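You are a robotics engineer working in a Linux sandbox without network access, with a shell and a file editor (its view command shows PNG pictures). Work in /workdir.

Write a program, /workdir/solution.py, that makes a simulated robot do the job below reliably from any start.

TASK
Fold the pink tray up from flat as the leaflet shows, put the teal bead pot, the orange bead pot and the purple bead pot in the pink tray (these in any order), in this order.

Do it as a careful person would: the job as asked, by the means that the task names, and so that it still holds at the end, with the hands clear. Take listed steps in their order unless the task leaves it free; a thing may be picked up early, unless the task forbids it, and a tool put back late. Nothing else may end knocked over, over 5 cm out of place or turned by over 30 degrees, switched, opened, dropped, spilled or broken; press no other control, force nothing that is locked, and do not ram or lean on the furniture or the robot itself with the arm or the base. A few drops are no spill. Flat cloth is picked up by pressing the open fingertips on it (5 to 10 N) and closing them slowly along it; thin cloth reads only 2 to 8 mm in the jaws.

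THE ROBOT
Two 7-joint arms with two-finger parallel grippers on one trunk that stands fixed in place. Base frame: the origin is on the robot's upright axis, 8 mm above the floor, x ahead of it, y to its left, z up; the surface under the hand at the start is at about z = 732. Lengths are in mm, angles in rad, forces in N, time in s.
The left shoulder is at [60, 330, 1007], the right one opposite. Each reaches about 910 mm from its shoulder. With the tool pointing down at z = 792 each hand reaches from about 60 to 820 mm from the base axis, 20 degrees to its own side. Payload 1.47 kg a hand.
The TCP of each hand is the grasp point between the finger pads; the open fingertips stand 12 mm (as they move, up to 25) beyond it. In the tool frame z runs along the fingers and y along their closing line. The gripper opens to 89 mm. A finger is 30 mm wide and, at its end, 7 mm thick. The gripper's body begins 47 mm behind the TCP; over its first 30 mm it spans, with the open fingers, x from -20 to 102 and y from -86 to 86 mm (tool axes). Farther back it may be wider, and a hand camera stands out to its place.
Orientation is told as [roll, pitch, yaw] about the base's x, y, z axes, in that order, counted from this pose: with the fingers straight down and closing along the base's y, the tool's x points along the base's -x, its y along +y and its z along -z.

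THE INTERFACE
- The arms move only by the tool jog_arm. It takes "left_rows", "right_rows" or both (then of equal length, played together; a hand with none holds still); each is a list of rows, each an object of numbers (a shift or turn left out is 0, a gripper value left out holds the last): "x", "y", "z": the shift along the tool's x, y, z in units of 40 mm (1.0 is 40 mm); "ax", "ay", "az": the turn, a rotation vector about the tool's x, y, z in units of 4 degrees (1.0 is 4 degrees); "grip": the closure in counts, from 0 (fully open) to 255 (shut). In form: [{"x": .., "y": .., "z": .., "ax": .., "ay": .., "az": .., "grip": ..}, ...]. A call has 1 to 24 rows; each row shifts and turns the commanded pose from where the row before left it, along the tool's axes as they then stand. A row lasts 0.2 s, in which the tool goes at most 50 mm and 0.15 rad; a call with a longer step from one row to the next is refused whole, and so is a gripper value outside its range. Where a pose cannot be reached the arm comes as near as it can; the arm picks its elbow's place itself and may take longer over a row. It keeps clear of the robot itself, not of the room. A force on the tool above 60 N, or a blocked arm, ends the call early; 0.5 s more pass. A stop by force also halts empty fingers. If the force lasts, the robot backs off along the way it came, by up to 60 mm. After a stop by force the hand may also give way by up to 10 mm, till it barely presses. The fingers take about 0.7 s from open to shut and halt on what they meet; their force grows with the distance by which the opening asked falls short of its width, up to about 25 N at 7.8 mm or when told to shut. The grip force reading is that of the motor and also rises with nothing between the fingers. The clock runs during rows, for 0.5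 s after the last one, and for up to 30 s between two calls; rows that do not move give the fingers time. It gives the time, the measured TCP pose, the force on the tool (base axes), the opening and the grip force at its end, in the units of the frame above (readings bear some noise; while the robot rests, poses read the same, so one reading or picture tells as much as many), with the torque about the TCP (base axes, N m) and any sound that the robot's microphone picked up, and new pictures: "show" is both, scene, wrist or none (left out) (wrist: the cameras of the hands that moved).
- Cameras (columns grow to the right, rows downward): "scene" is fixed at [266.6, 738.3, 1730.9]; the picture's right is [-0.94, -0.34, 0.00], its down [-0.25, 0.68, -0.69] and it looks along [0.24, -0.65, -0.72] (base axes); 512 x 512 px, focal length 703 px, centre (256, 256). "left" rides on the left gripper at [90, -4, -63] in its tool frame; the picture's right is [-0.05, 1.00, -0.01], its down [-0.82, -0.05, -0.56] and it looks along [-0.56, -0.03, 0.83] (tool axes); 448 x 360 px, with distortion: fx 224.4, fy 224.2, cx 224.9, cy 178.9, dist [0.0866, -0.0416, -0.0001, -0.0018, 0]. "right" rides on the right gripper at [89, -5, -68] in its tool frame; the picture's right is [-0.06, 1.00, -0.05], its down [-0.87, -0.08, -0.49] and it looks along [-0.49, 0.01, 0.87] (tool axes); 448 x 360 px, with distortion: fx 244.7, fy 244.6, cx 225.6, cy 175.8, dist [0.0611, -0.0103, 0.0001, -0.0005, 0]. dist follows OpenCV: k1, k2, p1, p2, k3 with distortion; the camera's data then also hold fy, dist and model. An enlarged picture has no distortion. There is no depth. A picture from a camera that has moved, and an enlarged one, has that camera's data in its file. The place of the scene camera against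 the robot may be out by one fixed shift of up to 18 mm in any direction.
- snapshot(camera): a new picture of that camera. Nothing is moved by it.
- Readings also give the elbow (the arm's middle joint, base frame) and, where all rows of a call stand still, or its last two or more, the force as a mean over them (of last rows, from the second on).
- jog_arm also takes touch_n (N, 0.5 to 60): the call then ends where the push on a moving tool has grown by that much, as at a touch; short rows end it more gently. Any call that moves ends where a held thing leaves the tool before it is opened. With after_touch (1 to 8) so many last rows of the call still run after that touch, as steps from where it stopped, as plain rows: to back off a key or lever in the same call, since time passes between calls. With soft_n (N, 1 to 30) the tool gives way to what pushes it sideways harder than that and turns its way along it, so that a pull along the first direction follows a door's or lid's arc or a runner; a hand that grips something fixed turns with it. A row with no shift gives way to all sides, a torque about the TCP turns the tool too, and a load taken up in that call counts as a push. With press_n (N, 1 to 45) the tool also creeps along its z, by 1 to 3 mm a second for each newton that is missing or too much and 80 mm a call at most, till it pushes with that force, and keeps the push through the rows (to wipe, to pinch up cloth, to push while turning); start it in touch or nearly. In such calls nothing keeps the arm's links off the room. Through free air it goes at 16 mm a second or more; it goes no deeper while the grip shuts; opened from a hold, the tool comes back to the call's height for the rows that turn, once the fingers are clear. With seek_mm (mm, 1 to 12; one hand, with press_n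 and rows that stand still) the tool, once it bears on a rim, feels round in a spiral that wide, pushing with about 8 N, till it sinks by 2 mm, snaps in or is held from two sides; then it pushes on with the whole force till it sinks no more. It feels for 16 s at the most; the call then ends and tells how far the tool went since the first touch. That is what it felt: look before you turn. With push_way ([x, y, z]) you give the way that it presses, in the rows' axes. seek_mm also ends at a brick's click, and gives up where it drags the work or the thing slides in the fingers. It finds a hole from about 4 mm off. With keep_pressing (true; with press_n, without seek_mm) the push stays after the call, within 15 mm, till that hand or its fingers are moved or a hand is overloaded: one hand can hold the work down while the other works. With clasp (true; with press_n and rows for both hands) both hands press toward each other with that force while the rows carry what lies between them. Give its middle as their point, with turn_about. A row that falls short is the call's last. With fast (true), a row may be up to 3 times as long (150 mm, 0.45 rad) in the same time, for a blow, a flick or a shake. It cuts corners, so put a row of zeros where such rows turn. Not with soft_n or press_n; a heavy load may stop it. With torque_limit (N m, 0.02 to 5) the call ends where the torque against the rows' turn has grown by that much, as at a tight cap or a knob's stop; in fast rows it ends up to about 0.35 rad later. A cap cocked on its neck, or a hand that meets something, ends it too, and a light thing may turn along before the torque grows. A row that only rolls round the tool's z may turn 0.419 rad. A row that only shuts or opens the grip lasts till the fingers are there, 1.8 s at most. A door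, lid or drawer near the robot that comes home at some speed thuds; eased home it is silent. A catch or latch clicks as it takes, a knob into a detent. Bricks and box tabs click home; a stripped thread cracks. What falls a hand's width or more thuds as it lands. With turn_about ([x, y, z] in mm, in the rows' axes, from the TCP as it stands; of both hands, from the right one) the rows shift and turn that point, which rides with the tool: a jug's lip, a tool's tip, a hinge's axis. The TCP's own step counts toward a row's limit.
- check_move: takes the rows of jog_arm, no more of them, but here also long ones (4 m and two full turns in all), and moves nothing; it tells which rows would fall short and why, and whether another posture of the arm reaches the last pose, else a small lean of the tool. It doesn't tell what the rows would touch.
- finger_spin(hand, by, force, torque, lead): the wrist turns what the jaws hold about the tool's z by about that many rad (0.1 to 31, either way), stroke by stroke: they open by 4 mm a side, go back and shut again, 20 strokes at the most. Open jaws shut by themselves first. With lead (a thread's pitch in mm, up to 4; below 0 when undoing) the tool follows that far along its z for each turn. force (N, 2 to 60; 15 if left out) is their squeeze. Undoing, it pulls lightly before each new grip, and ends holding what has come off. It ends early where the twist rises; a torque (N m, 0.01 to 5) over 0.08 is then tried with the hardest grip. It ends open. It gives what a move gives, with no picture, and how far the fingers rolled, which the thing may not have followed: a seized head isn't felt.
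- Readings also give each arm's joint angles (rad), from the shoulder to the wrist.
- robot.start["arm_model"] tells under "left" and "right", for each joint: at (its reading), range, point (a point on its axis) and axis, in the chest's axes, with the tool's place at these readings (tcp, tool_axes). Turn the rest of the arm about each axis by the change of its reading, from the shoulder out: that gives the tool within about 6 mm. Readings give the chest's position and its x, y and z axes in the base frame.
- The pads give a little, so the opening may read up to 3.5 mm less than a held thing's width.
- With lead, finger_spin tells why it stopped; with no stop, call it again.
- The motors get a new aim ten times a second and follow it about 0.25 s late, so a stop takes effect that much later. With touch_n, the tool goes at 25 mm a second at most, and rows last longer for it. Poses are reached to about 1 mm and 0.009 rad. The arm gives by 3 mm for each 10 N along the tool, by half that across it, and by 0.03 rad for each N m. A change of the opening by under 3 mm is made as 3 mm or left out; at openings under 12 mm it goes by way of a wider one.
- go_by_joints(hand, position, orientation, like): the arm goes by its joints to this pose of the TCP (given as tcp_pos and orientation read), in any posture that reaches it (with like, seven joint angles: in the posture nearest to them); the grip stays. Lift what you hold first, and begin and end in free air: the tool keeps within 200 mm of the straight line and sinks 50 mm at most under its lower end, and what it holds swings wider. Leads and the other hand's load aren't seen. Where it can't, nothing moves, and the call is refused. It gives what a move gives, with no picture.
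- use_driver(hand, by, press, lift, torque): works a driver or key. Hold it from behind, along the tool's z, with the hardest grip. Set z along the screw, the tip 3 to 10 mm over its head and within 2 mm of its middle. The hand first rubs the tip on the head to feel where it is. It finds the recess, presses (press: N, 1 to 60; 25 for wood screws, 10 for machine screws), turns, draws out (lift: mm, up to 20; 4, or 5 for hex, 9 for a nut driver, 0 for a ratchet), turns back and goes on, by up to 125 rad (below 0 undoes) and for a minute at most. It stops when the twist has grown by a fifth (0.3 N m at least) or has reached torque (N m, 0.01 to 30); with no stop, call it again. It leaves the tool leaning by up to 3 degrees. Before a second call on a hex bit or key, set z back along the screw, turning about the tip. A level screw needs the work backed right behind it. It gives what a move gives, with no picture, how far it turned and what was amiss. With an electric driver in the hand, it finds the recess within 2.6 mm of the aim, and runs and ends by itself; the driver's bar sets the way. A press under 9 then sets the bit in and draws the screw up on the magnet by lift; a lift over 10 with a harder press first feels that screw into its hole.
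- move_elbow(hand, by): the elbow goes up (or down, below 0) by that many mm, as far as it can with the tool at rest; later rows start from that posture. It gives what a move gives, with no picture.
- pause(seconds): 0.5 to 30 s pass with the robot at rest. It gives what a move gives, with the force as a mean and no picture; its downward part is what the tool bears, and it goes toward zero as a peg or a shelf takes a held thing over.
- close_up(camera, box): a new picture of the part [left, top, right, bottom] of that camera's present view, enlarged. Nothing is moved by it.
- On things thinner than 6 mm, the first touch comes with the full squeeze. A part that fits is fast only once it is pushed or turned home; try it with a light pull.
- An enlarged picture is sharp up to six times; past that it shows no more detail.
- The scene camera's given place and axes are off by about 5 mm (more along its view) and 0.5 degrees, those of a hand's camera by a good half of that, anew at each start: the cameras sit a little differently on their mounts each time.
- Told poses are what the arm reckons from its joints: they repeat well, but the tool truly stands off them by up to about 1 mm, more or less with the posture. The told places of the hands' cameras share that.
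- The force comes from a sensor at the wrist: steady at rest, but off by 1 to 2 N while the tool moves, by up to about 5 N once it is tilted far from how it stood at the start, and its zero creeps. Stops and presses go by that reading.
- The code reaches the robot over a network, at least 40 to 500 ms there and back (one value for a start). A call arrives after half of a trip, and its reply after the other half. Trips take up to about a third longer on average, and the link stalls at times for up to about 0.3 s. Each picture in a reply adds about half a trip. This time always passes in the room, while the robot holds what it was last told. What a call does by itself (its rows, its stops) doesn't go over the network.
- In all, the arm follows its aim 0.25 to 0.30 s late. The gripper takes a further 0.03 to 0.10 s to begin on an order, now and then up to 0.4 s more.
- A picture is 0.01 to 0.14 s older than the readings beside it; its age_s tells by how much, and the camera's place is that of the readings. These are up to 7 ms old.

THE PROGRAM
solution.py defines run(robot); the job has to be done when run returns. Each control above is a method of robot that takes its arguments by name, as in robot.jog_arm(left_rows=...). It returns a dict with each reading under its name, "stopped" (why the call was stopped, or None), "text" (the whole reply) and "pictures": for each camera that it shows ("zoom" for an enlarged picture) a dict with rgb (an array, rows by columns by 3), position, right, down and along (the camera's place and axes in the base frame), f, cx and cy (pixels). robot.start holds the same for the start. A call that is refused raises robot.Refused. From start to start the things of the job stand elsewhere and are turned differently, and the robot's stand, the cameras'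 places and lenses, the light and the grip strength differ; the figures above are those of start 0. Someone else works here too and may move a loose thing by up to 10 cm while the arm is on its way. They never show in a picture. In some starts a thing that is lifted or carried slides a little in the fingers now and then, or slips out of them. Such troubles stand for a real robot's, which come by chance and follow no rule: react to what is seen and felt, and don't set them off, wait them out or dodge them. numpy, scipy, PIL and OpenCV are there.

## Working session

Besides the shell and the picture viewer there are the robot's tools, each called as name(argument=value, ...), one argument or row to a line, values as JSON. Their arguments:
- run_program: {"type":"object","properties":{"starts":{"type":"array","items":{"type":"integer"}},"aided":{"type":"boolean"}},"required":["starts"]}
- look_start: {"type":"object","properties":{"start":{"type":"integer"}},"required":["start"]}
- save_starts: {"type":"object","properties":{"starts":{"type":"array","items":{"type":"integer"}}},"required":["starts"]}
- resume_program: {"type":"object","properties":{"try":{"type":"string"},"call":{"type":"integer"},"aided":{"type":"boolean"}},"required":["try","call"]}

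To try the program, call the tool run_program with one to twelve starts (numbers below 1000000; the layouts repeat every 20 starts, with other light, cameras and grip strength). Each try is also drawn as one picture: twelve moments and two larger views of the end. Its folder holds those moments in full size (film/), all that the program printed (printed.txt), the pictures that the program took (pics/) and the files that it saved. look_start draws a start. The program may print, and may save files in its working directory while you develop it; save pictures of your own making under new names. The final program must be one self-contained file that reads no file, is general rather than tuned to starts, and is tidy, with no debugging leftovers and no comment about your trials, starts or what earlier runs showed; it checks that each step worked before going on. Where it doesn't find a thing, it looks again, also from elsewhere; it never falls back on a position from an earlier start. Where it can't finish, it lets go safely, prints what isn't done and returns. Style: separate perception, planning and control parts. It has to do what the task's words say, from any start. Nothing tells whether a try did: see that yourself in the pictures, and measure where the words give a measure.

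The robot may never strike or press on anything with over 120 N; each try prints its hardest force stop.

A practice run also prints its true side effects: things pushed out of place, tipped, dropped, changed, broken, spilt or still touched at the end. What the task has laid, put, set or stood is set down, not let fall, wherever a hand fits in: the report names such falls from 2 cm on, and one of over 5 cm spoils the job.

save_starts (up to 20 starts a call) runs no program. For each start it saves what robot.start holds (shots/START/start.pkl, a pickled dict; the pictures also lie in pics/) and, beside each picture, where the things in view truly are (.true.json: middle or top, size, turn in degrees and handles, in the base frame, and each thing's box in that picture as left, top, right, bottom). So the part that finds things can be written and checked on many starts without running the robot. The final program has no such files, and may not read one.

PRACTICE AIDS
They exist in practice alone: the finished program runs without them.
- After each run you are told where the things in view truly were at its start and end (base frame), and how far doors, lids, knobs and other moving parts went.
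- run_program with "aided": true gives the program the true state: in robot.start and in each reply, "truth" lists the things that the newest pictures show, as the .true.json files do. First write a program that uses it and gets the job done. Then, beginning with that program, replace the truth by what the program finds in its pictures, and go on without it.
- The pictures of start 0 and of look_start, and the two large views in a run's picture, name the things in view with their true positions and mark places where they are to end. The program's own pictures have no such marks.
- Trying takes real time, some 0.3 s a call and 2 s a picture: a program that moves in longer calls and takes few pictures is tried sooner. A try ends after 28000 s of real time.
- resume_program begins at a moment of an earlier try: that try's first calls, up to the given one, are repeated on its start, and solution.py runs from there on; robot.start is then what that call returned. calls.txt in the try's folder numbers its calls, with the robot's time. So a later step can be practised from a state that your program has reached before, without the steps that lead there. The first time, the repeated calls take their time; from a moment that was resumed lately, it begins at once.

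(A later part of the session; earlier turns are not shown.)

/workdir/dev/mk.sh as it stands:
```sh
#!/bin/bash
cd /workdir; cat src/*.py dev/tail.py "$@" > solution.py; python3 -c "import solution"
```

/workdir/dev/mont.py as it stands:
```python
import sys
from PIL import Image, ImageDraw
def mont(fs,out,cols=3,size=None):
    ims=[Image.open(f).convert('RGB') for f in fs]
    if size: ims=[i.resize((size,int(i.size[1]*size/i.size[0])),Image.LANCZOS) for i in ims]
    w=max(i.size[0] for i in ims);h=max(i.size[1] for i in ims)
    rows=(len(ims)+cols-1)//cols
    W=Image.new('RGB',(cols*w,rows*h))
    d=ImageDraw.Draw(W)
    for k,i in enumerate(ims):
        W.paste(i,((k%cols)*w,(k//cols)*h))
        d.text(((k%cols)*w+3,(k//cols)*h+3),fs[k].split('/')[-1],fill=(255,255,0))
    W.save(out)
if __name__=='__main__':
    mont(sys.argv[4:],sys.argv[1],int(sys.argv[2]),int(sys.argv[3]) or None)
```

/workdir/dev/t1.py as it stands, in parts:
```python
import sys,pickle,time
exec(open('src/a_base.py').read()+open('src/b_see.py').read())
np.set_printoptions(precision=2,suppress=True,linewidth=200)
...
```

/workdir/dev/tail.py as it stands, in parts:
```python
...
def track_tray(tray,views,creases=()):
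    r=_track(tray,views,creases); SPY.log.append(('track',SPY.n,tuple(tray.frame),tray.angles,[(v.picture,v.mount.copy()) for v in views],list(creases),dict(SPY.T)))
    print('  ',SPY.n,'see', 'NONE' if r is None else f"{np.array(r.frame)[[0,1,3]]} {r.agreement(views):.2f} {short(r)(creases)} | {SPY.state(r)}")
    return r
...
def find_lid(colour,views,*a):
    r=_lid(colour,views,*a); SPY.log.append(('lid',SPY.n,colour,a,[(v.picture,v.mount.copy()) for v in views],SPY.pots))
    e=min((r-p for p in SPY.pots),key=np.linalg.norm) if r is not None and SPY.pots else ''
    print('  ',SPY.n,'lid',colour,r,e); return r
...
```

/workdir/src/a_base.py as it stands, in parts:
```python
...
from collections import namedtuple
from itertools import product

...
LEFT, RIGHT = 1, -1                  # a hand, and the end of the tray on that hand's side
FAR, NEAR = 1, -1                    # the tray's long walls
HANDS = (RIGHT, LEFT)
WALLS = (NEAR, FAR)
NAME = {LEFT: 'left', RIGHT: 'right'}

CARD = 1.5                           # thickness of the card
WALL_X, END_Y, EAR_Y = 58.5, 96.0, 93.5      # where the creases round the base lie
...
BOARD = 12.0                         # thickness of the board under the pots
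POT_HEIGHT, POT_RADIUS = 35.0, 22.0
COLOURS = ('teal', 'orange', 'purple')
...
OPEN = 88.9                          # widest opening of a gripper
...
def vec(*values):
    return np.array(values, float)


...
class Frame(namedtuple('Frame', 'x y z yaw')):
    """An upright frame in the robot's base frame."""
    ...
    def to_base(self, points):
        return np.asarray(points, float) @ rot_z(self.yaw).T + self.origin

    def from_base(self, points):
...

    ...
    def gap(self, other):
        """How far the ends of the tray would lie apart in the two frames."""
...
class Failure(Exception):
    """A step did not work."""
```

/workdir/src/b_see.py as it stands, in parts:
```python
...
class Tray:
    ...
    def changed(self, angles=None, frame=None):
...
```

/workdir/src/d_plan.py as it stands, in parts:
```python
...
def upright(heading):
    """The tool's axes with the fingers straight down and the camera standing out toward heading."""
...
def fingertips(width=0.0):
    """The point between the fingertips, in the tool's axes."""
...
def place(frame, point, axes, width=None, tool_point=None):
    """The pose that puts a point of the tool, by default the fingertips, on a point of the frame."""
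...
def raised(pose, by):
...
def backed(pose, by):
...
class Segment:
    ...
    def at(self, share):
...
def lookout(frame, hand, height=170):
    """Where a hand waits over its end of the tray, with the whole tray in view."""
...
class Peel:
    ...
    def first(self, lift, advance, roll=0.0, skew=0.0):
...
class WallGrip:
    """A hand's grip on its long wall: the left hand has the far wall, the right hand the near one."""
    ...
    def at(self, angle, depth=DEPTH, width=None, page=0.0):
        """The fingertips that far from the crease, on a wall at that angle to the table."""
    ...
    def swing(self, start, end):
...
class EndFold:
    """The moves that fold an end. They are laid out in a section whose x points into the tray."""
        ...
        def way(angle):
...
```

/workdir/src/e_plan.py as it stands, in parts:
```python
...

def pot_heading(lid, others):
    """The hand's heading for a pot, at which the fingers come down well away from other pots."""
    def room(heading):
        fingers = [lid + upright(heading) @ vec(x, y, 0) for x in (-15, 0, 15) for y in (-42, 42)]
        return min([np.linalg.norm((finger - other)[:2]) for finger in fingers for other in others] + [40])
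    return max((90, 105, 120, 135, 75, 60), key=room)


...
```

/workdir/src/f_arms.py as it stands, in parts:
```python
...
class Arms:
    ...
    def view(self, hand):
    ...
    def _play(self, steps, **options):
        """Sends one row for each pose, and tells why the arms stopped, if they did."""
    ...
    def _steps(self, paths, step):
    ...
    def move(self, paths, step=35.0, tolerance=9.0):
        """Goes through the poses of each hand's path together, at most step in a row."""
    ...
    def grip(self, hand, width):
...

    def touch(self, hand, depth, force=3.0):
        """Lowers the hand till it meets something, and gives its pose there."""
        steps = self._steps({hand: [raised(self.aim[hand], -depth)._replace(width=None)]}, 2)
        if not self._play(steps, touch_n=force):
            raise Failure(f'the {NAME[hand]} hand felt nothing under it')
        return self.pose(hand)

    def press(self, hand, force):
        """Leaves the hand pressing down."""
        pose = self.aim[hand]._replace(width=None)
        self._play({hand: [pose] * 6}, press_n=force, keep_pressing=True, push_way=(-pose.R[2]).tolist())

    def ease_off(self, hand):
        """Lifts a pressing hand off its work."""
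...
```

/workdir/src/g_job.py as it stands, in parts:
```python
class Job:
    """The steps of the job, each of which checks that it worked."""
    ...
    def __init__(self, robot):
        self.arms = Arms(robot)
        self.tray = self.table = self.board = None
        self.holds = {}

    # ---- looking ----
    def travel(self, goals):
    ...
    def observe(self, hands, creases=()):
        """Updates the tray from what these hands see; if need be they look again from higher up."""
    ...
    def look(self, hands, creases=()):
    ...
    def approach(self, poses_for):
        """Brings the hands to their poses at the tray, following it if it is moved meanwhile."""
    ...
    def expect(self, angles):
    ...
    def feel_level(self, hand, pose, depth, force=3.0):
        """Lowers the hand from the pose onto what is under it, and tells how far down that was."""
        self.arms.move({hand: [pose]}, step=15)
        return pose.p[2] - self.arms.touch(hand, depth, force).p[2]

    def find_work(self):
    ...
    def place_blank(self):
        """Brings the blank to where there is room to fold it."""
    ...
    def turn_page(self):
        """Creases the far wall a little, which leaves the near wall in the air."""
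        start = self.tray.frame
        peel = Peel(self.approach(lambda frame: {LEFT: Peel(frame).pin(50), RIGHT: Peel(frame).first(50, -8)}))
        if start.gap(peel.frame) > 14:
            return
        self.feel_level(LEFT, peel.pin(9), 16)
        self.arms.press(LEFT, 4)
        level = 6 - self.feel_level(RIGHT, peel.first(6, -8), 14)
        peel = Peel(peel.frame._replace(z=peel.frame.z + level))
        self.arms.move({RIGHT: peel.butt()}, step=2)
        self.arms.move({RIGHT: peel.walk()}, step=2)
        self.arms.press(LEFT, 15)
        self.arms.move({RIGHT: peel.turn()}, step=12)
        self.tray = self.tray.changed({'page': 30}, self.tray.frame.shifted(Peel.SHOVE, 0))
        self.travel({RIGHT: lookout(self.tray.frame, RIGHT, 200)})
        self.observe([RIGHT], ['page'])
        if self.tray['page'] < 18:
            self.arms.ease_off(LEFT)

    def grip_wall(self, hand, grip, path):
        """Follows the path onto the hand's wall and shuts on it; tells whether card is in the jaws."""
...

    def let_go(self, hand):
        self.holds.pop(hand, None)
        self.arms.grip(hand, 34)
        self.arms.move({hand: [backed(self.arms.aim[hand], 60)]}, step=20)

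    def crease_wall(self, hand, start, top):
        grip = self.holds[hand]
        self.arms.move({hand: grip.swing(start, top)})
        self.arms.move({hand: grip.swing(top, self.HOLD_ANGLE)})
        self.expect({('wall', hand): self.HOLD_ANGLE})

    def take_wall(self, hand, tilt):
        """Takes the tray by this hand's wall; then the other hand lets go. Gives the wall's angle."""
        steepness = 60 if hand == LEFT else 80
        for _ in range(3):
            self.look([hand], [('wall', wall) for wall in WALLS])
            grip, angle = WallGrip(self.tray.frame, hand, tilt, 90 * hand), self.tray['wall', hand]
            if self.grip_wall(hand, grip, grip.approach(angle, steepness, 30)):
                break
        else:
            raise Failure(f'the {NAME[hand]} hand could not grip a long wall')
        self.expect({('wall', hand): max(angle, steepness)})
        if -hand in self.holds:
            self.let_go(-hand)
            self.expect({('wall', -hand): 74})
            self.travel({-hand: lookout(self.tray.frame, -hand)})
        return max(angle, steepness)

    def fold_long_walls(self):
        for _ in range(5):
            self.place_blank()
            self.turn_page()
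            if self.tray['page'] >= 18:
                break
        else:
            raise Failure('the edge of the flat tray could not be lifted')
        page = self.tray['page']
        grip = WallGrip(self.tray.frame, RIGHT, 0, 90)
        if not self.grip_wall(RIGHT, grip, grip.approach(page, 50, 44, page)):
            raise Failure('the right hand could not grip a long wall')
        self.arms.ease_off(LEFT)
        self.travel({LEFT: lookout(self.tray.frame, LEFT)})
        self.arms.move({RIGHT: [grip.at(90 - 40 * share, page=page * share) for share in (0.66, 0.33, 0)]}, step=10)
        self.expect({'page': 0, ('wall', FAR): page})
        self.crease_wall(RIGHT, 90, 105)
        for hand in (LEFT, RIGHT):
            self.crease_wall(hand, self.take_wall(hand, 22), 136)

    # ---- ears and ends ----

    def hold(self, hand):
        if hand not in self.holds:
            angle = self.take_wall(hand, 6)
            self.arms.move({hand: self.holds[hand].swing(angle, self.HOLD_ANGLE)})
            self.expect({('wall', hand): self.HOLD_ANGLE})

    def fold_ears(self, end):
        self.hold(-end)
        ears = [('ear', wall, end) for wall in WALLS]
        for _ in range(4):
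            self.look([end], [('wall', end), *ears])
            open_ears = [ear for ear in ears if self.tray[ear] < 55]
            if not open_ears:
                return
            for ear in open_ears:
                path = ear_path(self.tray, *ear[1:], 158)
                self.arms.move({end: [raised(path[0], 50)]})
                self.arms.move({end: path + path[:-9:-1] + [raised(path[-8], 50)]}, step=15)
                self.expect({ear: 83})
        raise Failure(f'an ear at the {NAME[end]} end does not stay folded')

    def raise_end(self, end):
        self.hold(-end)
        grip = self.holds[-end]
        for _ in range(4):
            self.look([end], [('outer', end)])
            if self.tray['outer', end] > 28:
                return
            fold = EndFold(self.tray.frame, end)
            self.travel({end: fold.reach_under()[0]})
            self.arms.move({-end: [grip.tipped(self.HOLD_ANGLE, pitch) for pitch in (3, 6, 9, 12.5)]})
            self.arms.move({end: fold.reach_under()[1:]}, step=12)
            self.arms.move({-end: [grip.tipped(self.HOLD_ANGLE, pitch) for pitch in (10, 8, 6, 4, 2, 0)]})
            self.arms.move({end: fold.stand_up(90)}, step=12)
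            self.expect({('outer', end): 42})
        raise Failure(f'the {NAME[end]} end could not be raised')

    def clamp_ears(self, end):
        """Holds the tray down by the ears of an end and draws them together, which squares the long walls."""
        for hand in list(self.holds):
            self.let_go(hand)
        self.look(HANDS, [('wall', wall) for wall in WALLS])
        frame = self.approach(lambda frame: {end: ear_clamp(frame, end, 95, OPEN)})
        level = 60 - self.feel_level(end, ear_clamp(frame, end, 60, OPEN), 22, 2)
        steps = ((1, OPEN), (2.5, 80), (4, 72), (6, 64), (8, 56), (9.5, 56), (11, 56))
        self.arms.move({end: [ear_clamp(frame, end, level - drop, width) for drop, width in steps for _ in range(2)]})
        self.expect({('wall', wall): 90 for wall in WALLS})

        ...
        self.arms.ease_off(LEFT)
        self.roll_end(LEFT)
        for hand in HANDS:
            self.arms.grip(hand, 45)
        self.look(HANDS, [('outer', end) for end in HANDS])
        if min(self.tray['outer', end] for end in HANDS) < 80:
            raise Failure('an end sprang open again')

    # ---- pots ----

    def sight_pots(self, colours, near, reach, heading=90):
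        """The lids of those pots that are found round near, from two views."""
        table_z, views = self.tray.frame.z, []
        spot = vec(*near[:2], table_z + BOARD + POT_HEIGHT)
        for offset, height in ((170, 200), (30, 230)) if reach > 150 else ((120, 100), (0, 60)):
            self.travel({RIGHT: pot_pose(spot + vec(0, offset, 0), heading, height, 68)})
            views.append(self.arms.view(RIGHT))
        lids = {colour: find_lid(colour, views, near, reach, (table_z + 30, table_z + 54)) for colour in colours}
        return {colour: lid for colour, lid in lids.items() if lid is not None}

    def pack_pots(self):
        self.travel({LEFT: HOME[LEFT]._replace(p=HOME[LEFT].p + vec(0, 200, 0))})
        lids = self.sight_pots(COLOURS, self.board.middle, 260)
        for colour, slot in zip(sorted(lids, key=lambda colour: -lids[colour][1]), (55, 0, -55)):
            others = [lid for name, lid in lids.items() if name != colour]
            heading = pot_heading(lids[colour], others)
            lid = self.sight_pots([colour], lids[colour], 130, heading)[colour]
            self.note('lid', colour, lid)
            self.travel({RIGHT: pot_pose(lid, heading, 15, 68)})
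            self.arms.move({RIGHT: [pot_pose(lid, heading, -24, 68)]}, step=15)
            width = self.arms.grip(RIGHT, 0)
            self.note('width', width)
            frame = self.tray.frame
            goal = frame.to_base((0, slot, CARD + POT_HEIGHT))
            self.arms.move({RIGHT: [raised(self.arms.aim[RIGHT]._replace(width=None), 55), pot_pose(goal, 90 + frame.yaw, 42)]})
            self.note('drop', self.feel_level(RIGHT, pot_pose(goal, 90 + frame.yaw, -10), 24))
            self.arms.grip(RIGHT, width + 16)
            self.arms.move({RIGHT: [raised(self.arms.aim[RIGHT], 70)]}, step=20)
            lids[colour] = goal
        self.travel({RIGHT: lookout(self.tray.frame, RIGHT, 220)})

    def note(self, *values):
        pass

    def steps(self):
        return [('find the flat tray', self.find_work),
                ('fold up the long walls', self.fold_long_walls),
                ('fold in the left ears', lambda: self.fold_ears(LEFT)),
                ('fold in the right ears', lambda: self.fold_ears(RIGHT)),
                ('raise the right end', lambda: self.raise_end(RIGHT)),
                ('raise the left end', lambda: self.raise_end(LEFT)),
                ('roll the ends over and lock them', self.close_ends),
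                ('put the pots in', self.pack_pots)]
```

View /workdir/runs/047_start103/film.png

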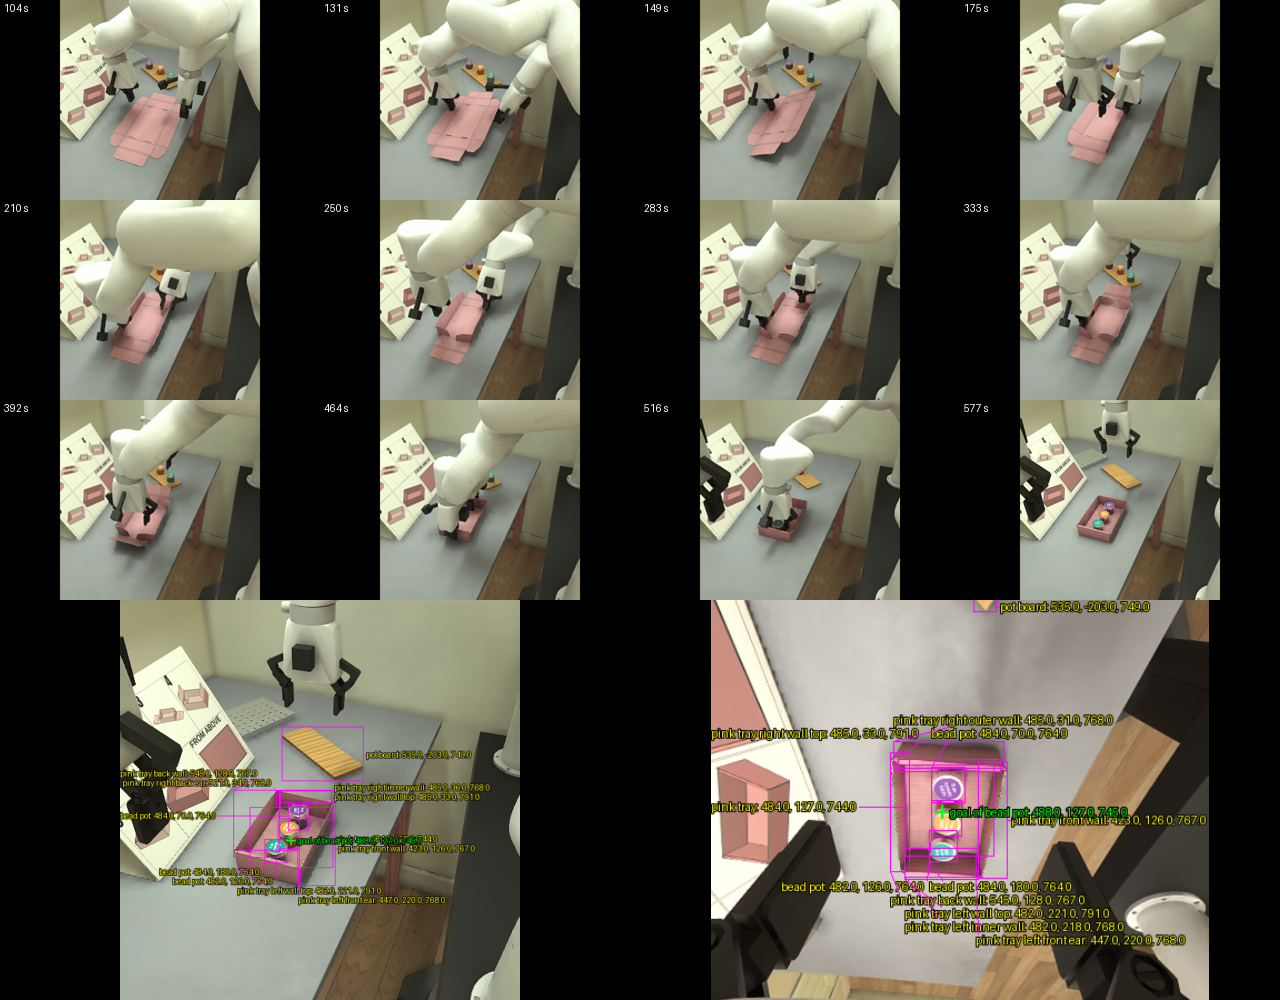

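```bash
cd /workdir && P=runs/047_start103/pics; ls $P/*.png | tail -12; python3 dev/mont.py dev/m.png 3 448 $(ls $P/*.png | tail -10 | head -6); grep -il "click" runs/*/printed.txt | head
```

```text
runs/047_start103/pics/253_right.png
runs/047_start103/pics/270_left.png
runs/047_start103/pics/290_right.png
runs/047_start103/pics/291_left.png
runs/047_start103/pics/298_right.png
runs/047_start103/pics/303_right.png
runs/047_start103/pics/307_right.png
runs/047_start103/pics/311_right.png
runs/047_start103/pics/326_right.png
runs/047_start103/pics/330_right.png
runs/047_start103/pics/345_right.png
runs/047_start103/pics/349_right.png
```

View /workdir/dev/m.png

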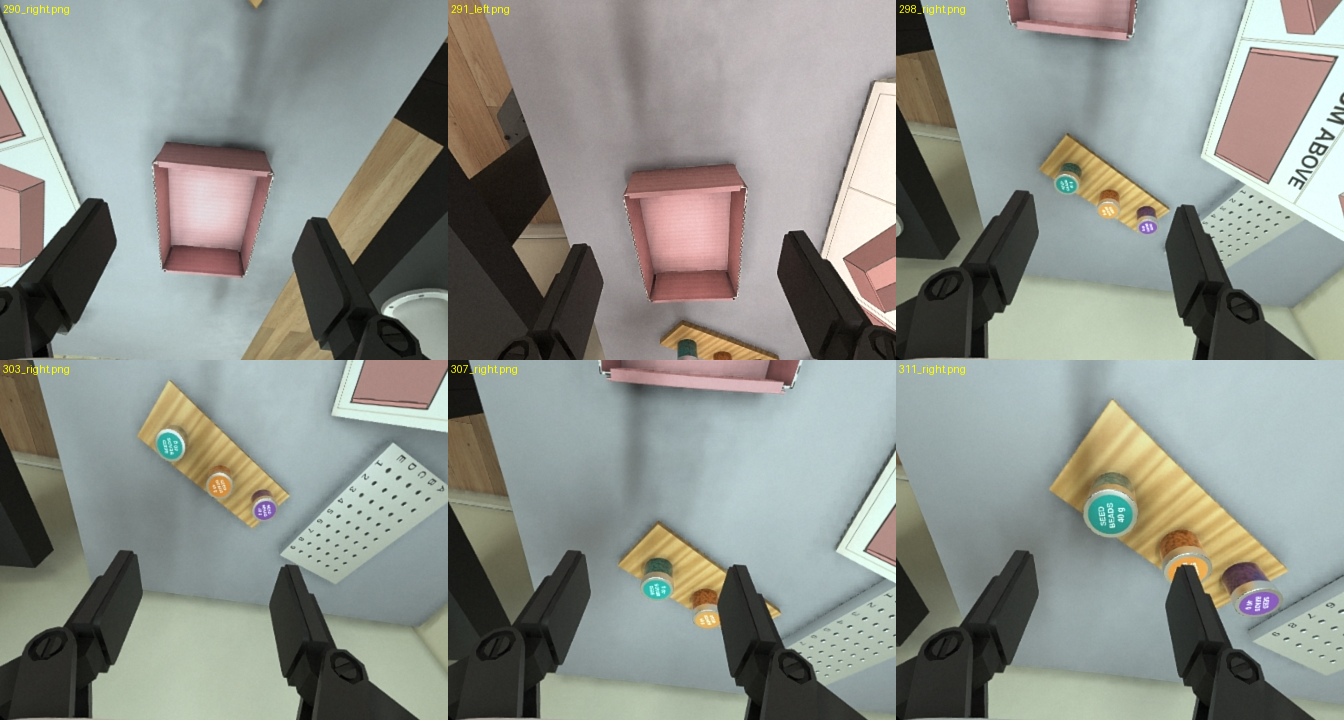

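```bash
cd /workdir && python3 - <<'E'
p='src/g_job.py'; s=open(p).read()
i=s.index("    # ---- pots ----")
s=s[:i]+'''    # ---- pots ----

    def sight_pots(self, colours, near, reach, heading=90):
        """Looks round near from two places, and notes the lids of those pots that are there."""
        table_z, views = self.tray.frame.z, []
        for pose in pot_lookouts(vec(*near[:2], table_z + BOARD + POT_HEIGHT), heading, reach > 150):
            self.travel({RIGHT: pose})
            views.append(self.arms.view(RIGHT))
        for colour in colours:
            lid = find_lid(colour, views, near, reach, (table_z + 30, table_z + 54))
            if lid is None:
                self.lids.pop(colour, None)
            else:
                self.lids[colour] = lid

    def search_pots(self):
        """Looks over the table till it is known where each pot is."""
        for near in pot_search_places(self.board, self.tray.frame):
            missing = [colour for colour in COLOURS if colour not in self.lids]
            if missing:
                self.sight_pots(missing, near, 260)

    def pick_pot(self, colour):
        """Takes the pot from above, and tells whether it is in the jaws."""
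        others = [lid for name, lid in self.lids.items() if name != colour]
        self.sight_pots([colour], self.lids[colour], 130)
        for _ in range(3):
            if colour not in self.lids:
                return False
            lid = self.lids.pop(colour)
            heading = pot_heading(lid, others, self.tray.frame)
            self.arms.move({RIGHT: [pot_pose(lid, heading, height, 68) for height in (45, 20)]})
            seen = find_lid(colour, [self.arms.view(RIGHT)], lid, 130, (lid[2], lid[2]))
            if seen is not None and np.linalg.norm(seen - lid) < 5:
                break
            self.sight_pots([colour], lid, 130)
        else:
            return False
        blocked = self.arms.lower(RIGHT, 44, 6)
        return not blocked and self.arms.grip(RIGHT, 0) > POT_RADIUS

    def set_pot_down(self, colour):
        """Carries the pot to a free place in the tray, and tells whether it was set down there."""
        others = list(self.lids.values())
        start = self.arms.aim[RIGHT]._replace(width=None)
        for _ in range(4):
            frame = self.tray.frame
            lid = free_place(frame, others)
            above = pot_pose(lid, 90 + frame.yaw, 40)
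            self.arms.move({RIGHT: [raised(start, above.p[2] - start.p[2]), above]}, step=25)
            self.tray = track_tray(self.tray, [self.arms.view(hand) for hand in HANDS]) or self.tray
            if frame.gap(self.tray.frame) < 8:
                break
            start = above
        if self.arms.width(RIGHT) > POT_RADIUS:
            self.arms.move({RIGHT: [raised(above, -35)]}, step=15)
            self.arms.lower(RIGHT, 36)
        width = self.arms.width(RIGHT)
        if width > POT_RADIUS:
            self.arms.grip(RIGHT, width + 16)
            self.lids[colour] = lid
        return width > POT_RADIUS

    def pack_pots(self):
        self.travel({LEFT: watch_pose(self.tray.frame)})
        packed = set()
        for _ in range(9):
            self.search_pots()
            waiting = [colour for colour in self.lids if colour not in packed]
            if not waiting:
                break
            colour = max(waiting, key=lambda colour: self.lids[colour][1])
            if self.pick_pot(colour) and self.set_pot_down(colour):
                packed.add(colour)
            self.arms.move({RIGHT: [raised(self.arms.aim[RIGHT], 70)]}, step=20)
            if len(packed) == len(COLOURS):
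                self.sight_pots(COLOURS, self.tray.frame.origin, 130)
                self.observe([RIGHT])
                packed = {colour for colour, lid in self.lids.items() if in_tray(self.tray.frame, lid)}
                if len(packed) == len(COLOURS):
                    return
        raise Failure('not in the tray: ' + ', '.join(f'the {colour} pot' for colour in COLOURS if colour not in packed))

    # ---- the whole job ----

    def steps(self):
        return [('find the flat tray', self.find_work),
                ('fold up the long walls', self.fold_long_walls),
                ('fold in the left ears', lambda: self.fold_ears(LEFT)),
                ('fold in the right ears', lambda: self.fold_ears(RIGHT)),
                ('raise the right end', lambda: self.raise_end(RIGHT)),
                ('raise the left end', lambda: self.raise_end(LEFT)),
                ('roll the ends over and lock them', self.close_ends),
                ('put the pots in', self.pack_pots)]

    def withdraw(self):
        """Lets go of whatever is held, low over the table, and lifts both hands away."""
        self.arms.aim = {hand: self.arms.pose(hand) for hand in HANDS}
        if self.carrying:
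            self.arms.lower(RIGHT, 80)
        for hand in HANDS:
            self.arms.grip(hand, min(self.arms.width(hand) + 25, OPEN))
        self.arms.move({hand: [backed(self.arms.aim[hand], 50)] for hand in HANDS}, tolerance=60)


def run(robot):
    job = Job(robot)
    steps = job.steps()
    try:
        while steps:
            steps[0][1]()
            steps.pop(0)
        print('The tray is folded and the three pots are in it.')
    except (Failure, robot.Refused) as problem:
        print(f'Stopped: {problem}. Not done: ' + '; '.join(name for name, _ in steps) + '.')
        with suppress(Failure, robot.Refused):
            job.withdraw()
'''
s=s.replace("""        self.holds = {}
""","""        self.holds = {}              # the grip of each hand that holds a long wall
        self.lids = {}               # where the pots were last seen
        self.carrying = False
""")
s=s.replace("""            if self.pick_pot(colour) and self.set_pot_down(colour):
                packed.add(colour)
""","""            self.carrying = self.pick_pot(colour)
            if self.carrying and self.set_pot_down(colour):
                packed.add(colour)
            self.carrying = False
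""")
open(p,'w').write(s)

p='src/a_base.py'; s=open(p).read()
s=s.replace("from itertools","from contextlib import suppress\nfrom itertools")
open(p,'w').write(s)

p='src/f_arms.py'; s=open(p).read()
i=s.index("    def touch("); j=s.index("    def press(")
s=s[:i]+'''    def lower(self, hand, depth, force=3.0):
        """Lowers the hand gently, and tells whether it met something on the way."""
        steps = self._steps({hand: [raised(self.aim[hand], -depth)._replace(width=None)]}, 2 * force / 3)
        return self._play(steps, touch_n=force) is not None

'''+s[j:]
open(p,'w').write(s)
p='src/g_job.py'; s=open(p).read()
s=s.replace("""        return pose.p[2] - self.arms.touch(hand, depth, force).p[2]
""","""        if not self.arms.lower(hand, depth, force):
            raise Failure(f'the {NAME[hand]} hand felt nothing under it')
        return pose.p[2] - self.arms.pose(hand).p[2]
""")
open(p,'w').write(s)

p='src/e_plan.py'; s=open(p).read()
i=s.index("def pot_heading(")
s=s[:i]+'''def watch_pose(frame):
    """Where the left hand keeps the tray in view while the right hand fills it."""
    return place(frame, (-20, 340, 230), upright(90), OPEN)


def pot_pose(lid, heading, height, width=None):
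    """The fingertips that high over the middle of a pot's lid."""
    return place(Frame(*lid, 0), (0, 0, height), upright(heading), width, fingertips(2 * POT_RADIUS))


def pot_lookouts(spot, heading, wide):
    """Two poses from which the right hand's camera sees a spot well from different sides."""
    return [pot_pose(spot + vec(0, offset, 0), heading, height, 68)
            for offset, height in (((170, 200), (30, 230)) if wide else ((120, 110), (0, 90)))]


def pot_search_places(board, frame):
    """Spots to look for pots round, the likeliest first."""
    places = [frame.origin + vec(x, y, 0) for x, y in ((0, -200), (0, 0), (60, -380), (-100, -380))]
    return [board.middle] + places if board else places


def in_tray(frame, lid):
    return np.all(np.abs(frame.from_base(lid)[:2]) < (WALL_X - 12, END_Y - 12))


def pot_heading(lid, others, frame):
    """The hand's heading for a pot, at which the fingers come down well away from other pots and the tray."""
    def room(heading):
        fingers = lid + np.array([(x, y, 0) for x in (-15, 0, 15) for y in (-42, -28, 28, 42)]) @ upright(heading).T
        to_walls = (np.abs(frame.from_base(fingers)[:, :2]) - (WALL_X, END_Y)).max(axis=1)
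        to_pots = [np.linalg.norm((fingers - other)[:, :2], axis=1).min() - POT_RADIUS for other in others]
        return min(18, *to_pots, *(-to_walls if in_tray(frame, lid) else to_walls))
    return max((90, 105, 75, 120, 60, 135, 45, 30, 15, 0), key=room)


def free_place(frame, lids):
    """Where the next pot's lid is to come: in a row along the tray, or else wherever there is room."""
    places = frame.to_base([(x, y, CARD + POT_HEIGHT) for x in (0, -14, 14) for y in (54, 0, -54, 27, -27)])
    return max(places, key=lambda place: min([np.linalg.norm((place - lid)[:2]) for lid in lids] + [50]))
'''
open(p,'w').write(s)
E
sed -i 's/^for n in .survey.*/for n in "survey slide_blank turn_page crease_wall take_wall fold_ears raise_end clamp_ears roll_end pack_pots pick_pot set_pot_down".split():/' dev/tail.py
grep -n "traced(Job,'feel" dev/tail.py
```

```text
51:traced(Job,'feel_level',True); traced(Arms,'grip',True)
```

```bash
cd /workdir && python3 - <<'E'
p='src/g_job.py'; s=open(p).read()
def rep(a,b):
    global s
    assert s.count(a)==1,(s.count(a),a)
    s=s.replace(a,b)
def between(a,b,new):
    global s
    i=s.index(a); j=s.index(b,i); s=s[:i]+new+s[j:]
rep("""        self.observe([RIGHT], ['page'])
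        if self.tray['page'] < 18:
            self.arms.ease_off(LEFT)
""","""        self.observe([RIGHT], ['page'])
""")
between("    def let_go(","    # ---- ears and ends",'''    def let_go(self, hand):
        if self.holds.pop(hand, None):
            self.arms.grip(hand, 34)
            self.arms.move({hand: [backed(self.arms.aim[hand], 60)]}, step=20)
            self.expect({('wall', hand): 72})
            self.travel({hand: lookout(self.tray.frame, hand)})

    def still_holds(self, hand):
        if self.arms.width(hand) < 0.8:
            self.let_go(hand)
        return hand in self.holds

    def crease_wall(self, hand, start, top):
        grip = self.holds[hand]
        self.arms.move({hand: grip.swing(start, top)})
        self.arms.move({hand: grip.swing(top, self.HOLD_ANGLE)})
        self.expect({('wall', hand): self.HOLD_ANGLE})

    def take_wall(self, hand, tilt):
        """Takes the tray by this hand's wall; then the other hand lets go. Gives the wall's angle."""
        def grip(frame):
            return WallGrip(frame, hand, tilt, 90 * hand)

        def path(frame):
            return grip(frame).approach(self.tray['wall', hand], steepness, 30)

        steepness = 60 if hand == LEFT else 80
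        for _ in range(3):
            self.look([hand], LONG_CREASES)
            frame = self.tray.frame if self.holds else self.approach(lambda frame: {hand: path(frame)[0]})
            if self.grip_wall(hand, grip(frame), path(frame)):
                self.expect({('wall', hand): max(self.tray['wall', hand], steepness)})
                self.let_go(-hand)
                return self.tray['wall', hand]
        raise Failure(f'the {NAME[hand]} hand could not grip a long wall')

    def start_long_creases(self):
        """Bends both long walls up a little, and tells whether the right hand then holds the near one."""
        self.place_blank()
        self.turn_page()
        page, grip = self.tray['page'], WallGrip(self.tray.frame, RIGHT, 0, 90)
        gripped = page > 18 and self.grip_wall(RIGHT, grip, grip.approach(page, 50, 44, page))
        self.arms.ease_off(LEFT)
        self.travel({LEFT: lookout(self.tray.frame, LEFT)})
        self.expect({'page': 0, ('wall', FAR): page})
        if gripped:
            self.arms.move({RIGHT: [grip.at(90 - 40 * share, page=page * share) for share in (0.66, 0.33, 0)]}, step=10)
            self.crease_wall(RIGHT, 90, 105)
        return self.still_holds(RIGHT)

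    def fold_long_walls(self):
        if not any(self.start_long_creases() for _ in range(5)):
            raise Failure('the edge of the flat tray could not be lifted')
        slack = [LEFT, RIGHT]
        for top in (136, 141, 144):
            for hand in slack:
                self.crease_wall(hand, self.take_wall(hand, 22), top)
            self.let_go(slack[-1])
            self.look(HANDS, LONG_CREASES)
            slack = [hand for hand in (LEFT, RIGHT) if self.tray['wall', hand] < 62]
            if not slack:
                return
        raise Failure('a long wall does not stay up')

''')
rep("        if hand not in self.holds:\n            angle","        if not self.still_holds(hand):\n            angle")
rep("""        self.hold(-end)
        ears = [('ear', wall, end) for wall in WALLS]
        for _ in range(4):
""","""        ears = [('ear', wall, end) for wall in WALLS]
        for _ in range(4):
            self.hold(-end)
""")
rep("""        self.hold(-end)
        grip = self.holds[-end]
        for _ in range(4):
""","""        for _ in range(4):
            self.hold(-end)
""")
rep("            fold = EndFold(self.tray.frame, end)\n            self.travel({end: fold.reach","            fold, grip = EndFold(self.tray.frame, end), self.holds[-end]\n            self.travel({end: fold.reach")
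rep("""        for hand in list(self.holds):
            self.let_go(hand)
        self.look(HANDS, [('wall', wall) for wall in WALLS])
""","""        for hand in HANDS:
            self.let_go(hand)
        self.look(HANDS, LONG_CREASES)
""")
rep("self.tray.changed({'page': 30}, self","self.tray.changed({'page': 30, ('wall', FAR): 0}, self")
rep("""        self.lids = {}               # where the pots were last seen
""","""        self.lids = {}               # where the pots that are still to be packed were last seen
        self.packed = {}             # where the others stand, in the tray's frame
""")
rep("if colour not in self.lids]","if colour not in {**self.lids, **self.packed}]")
rep("""        others = [lid for name, lid in self.lids.items() if name != colour]
        self.sight_pots([colour], self.lids[colour], 130)
""","""        self.sight_pots([colour], self.lids[colour], 130)
""")
rep("pot_heading(lid, others, self.tray.frame)","pot_heading(lid, self.standing_pots(), self.tray.frame)")
rep("    def pick_pot(","""    def standing_pots(self):
        return [*self.lids.values(), *map(self.tray.frame.to_base, self.packed.values())]

    def pick_pot(""")
between("    def set_pot_down(","    # ---- the whole job",'''    def set_pot_down(self, colour):
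        """Carries the pot to a free place in the tray and stands it there, unless it slips out on the way."""
        for _ in range(4):
            frame, start = self.tray.frame, self.arms.aim[RIGHT]._replace(width=None)
            lid = free_place(frame, self.standing_pots())
            above = pot_pose(lid, 90 + frame.yaw, 40)
            self.arms.move({RIGHT: [raised(start, above.p[2] - start.p[2]), above]}, step=25)
            self.tray = track_tray(self.tray, [self.arms.view(hand) for hand in HANDS]) or self.tray
            if frame.gap(self.tray.frame) < 8:
                break
        if self.arms.width(RIGHT) > POT_RADIUS:
            self.arms.lower(RIGHT, 70)
        if self.arms.width(RIGHT) > POT_RADIUS:
            self.arms.grip(RIGHT, self.arms.width(RIGHT) + 16)
            self.packed[colour] = frame.from_base(lid)

    def check_pots(self):
        """Looks into the tray; a pot that is not seen standing in it counts as unpacked again."""
        self.sight_pots(COLOURS, self.tray.frame.origin, 150)
        self.observe([RIGHT])
        inside = [colour for colour, lid in self.lids.items() if in_tray(self.tray.frame, lid)]
        self.packed = {colour: self.tray.frame.from_base(self.lids.pop(colour)) for colour in inside}

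    def pack_pots(self):
        self.travel({LEFT: watch_pose(self.tray.frame)})
        for _ in range(9):
            self.search_pots()
            if not self.lids:
                break
            colour = max(self.lids, key=lambda colour: self.lids[colour][1])
            if self.pick_pot(colour):
                self.carrying = True
                self.set_pot_down(colour)
                self.carrying = False
            self.arms.move({RIGHT: [raised(self.arms.aim[RIGHT], 70)]}, step=20)
            if len(self.packed) == len(COLOURS):
                self.check_pots()
        missing = [f'the {colour} pot' for colour in COLOURS if colour not in self.packed]
        if missing:
            raise Failure('not standing in the tray: ' + ', '.join(missing))

''')
open(p,'w').write(s)
p='src/a_base.py'; s=open(p).read()
rep("NAME = {","LONG_CREASES = [('wall', wall) for wall in WALLS]\nNAME = {")
open(p,'w').write(s)
E
dev/mk.sh
```

```text
(no output)
```

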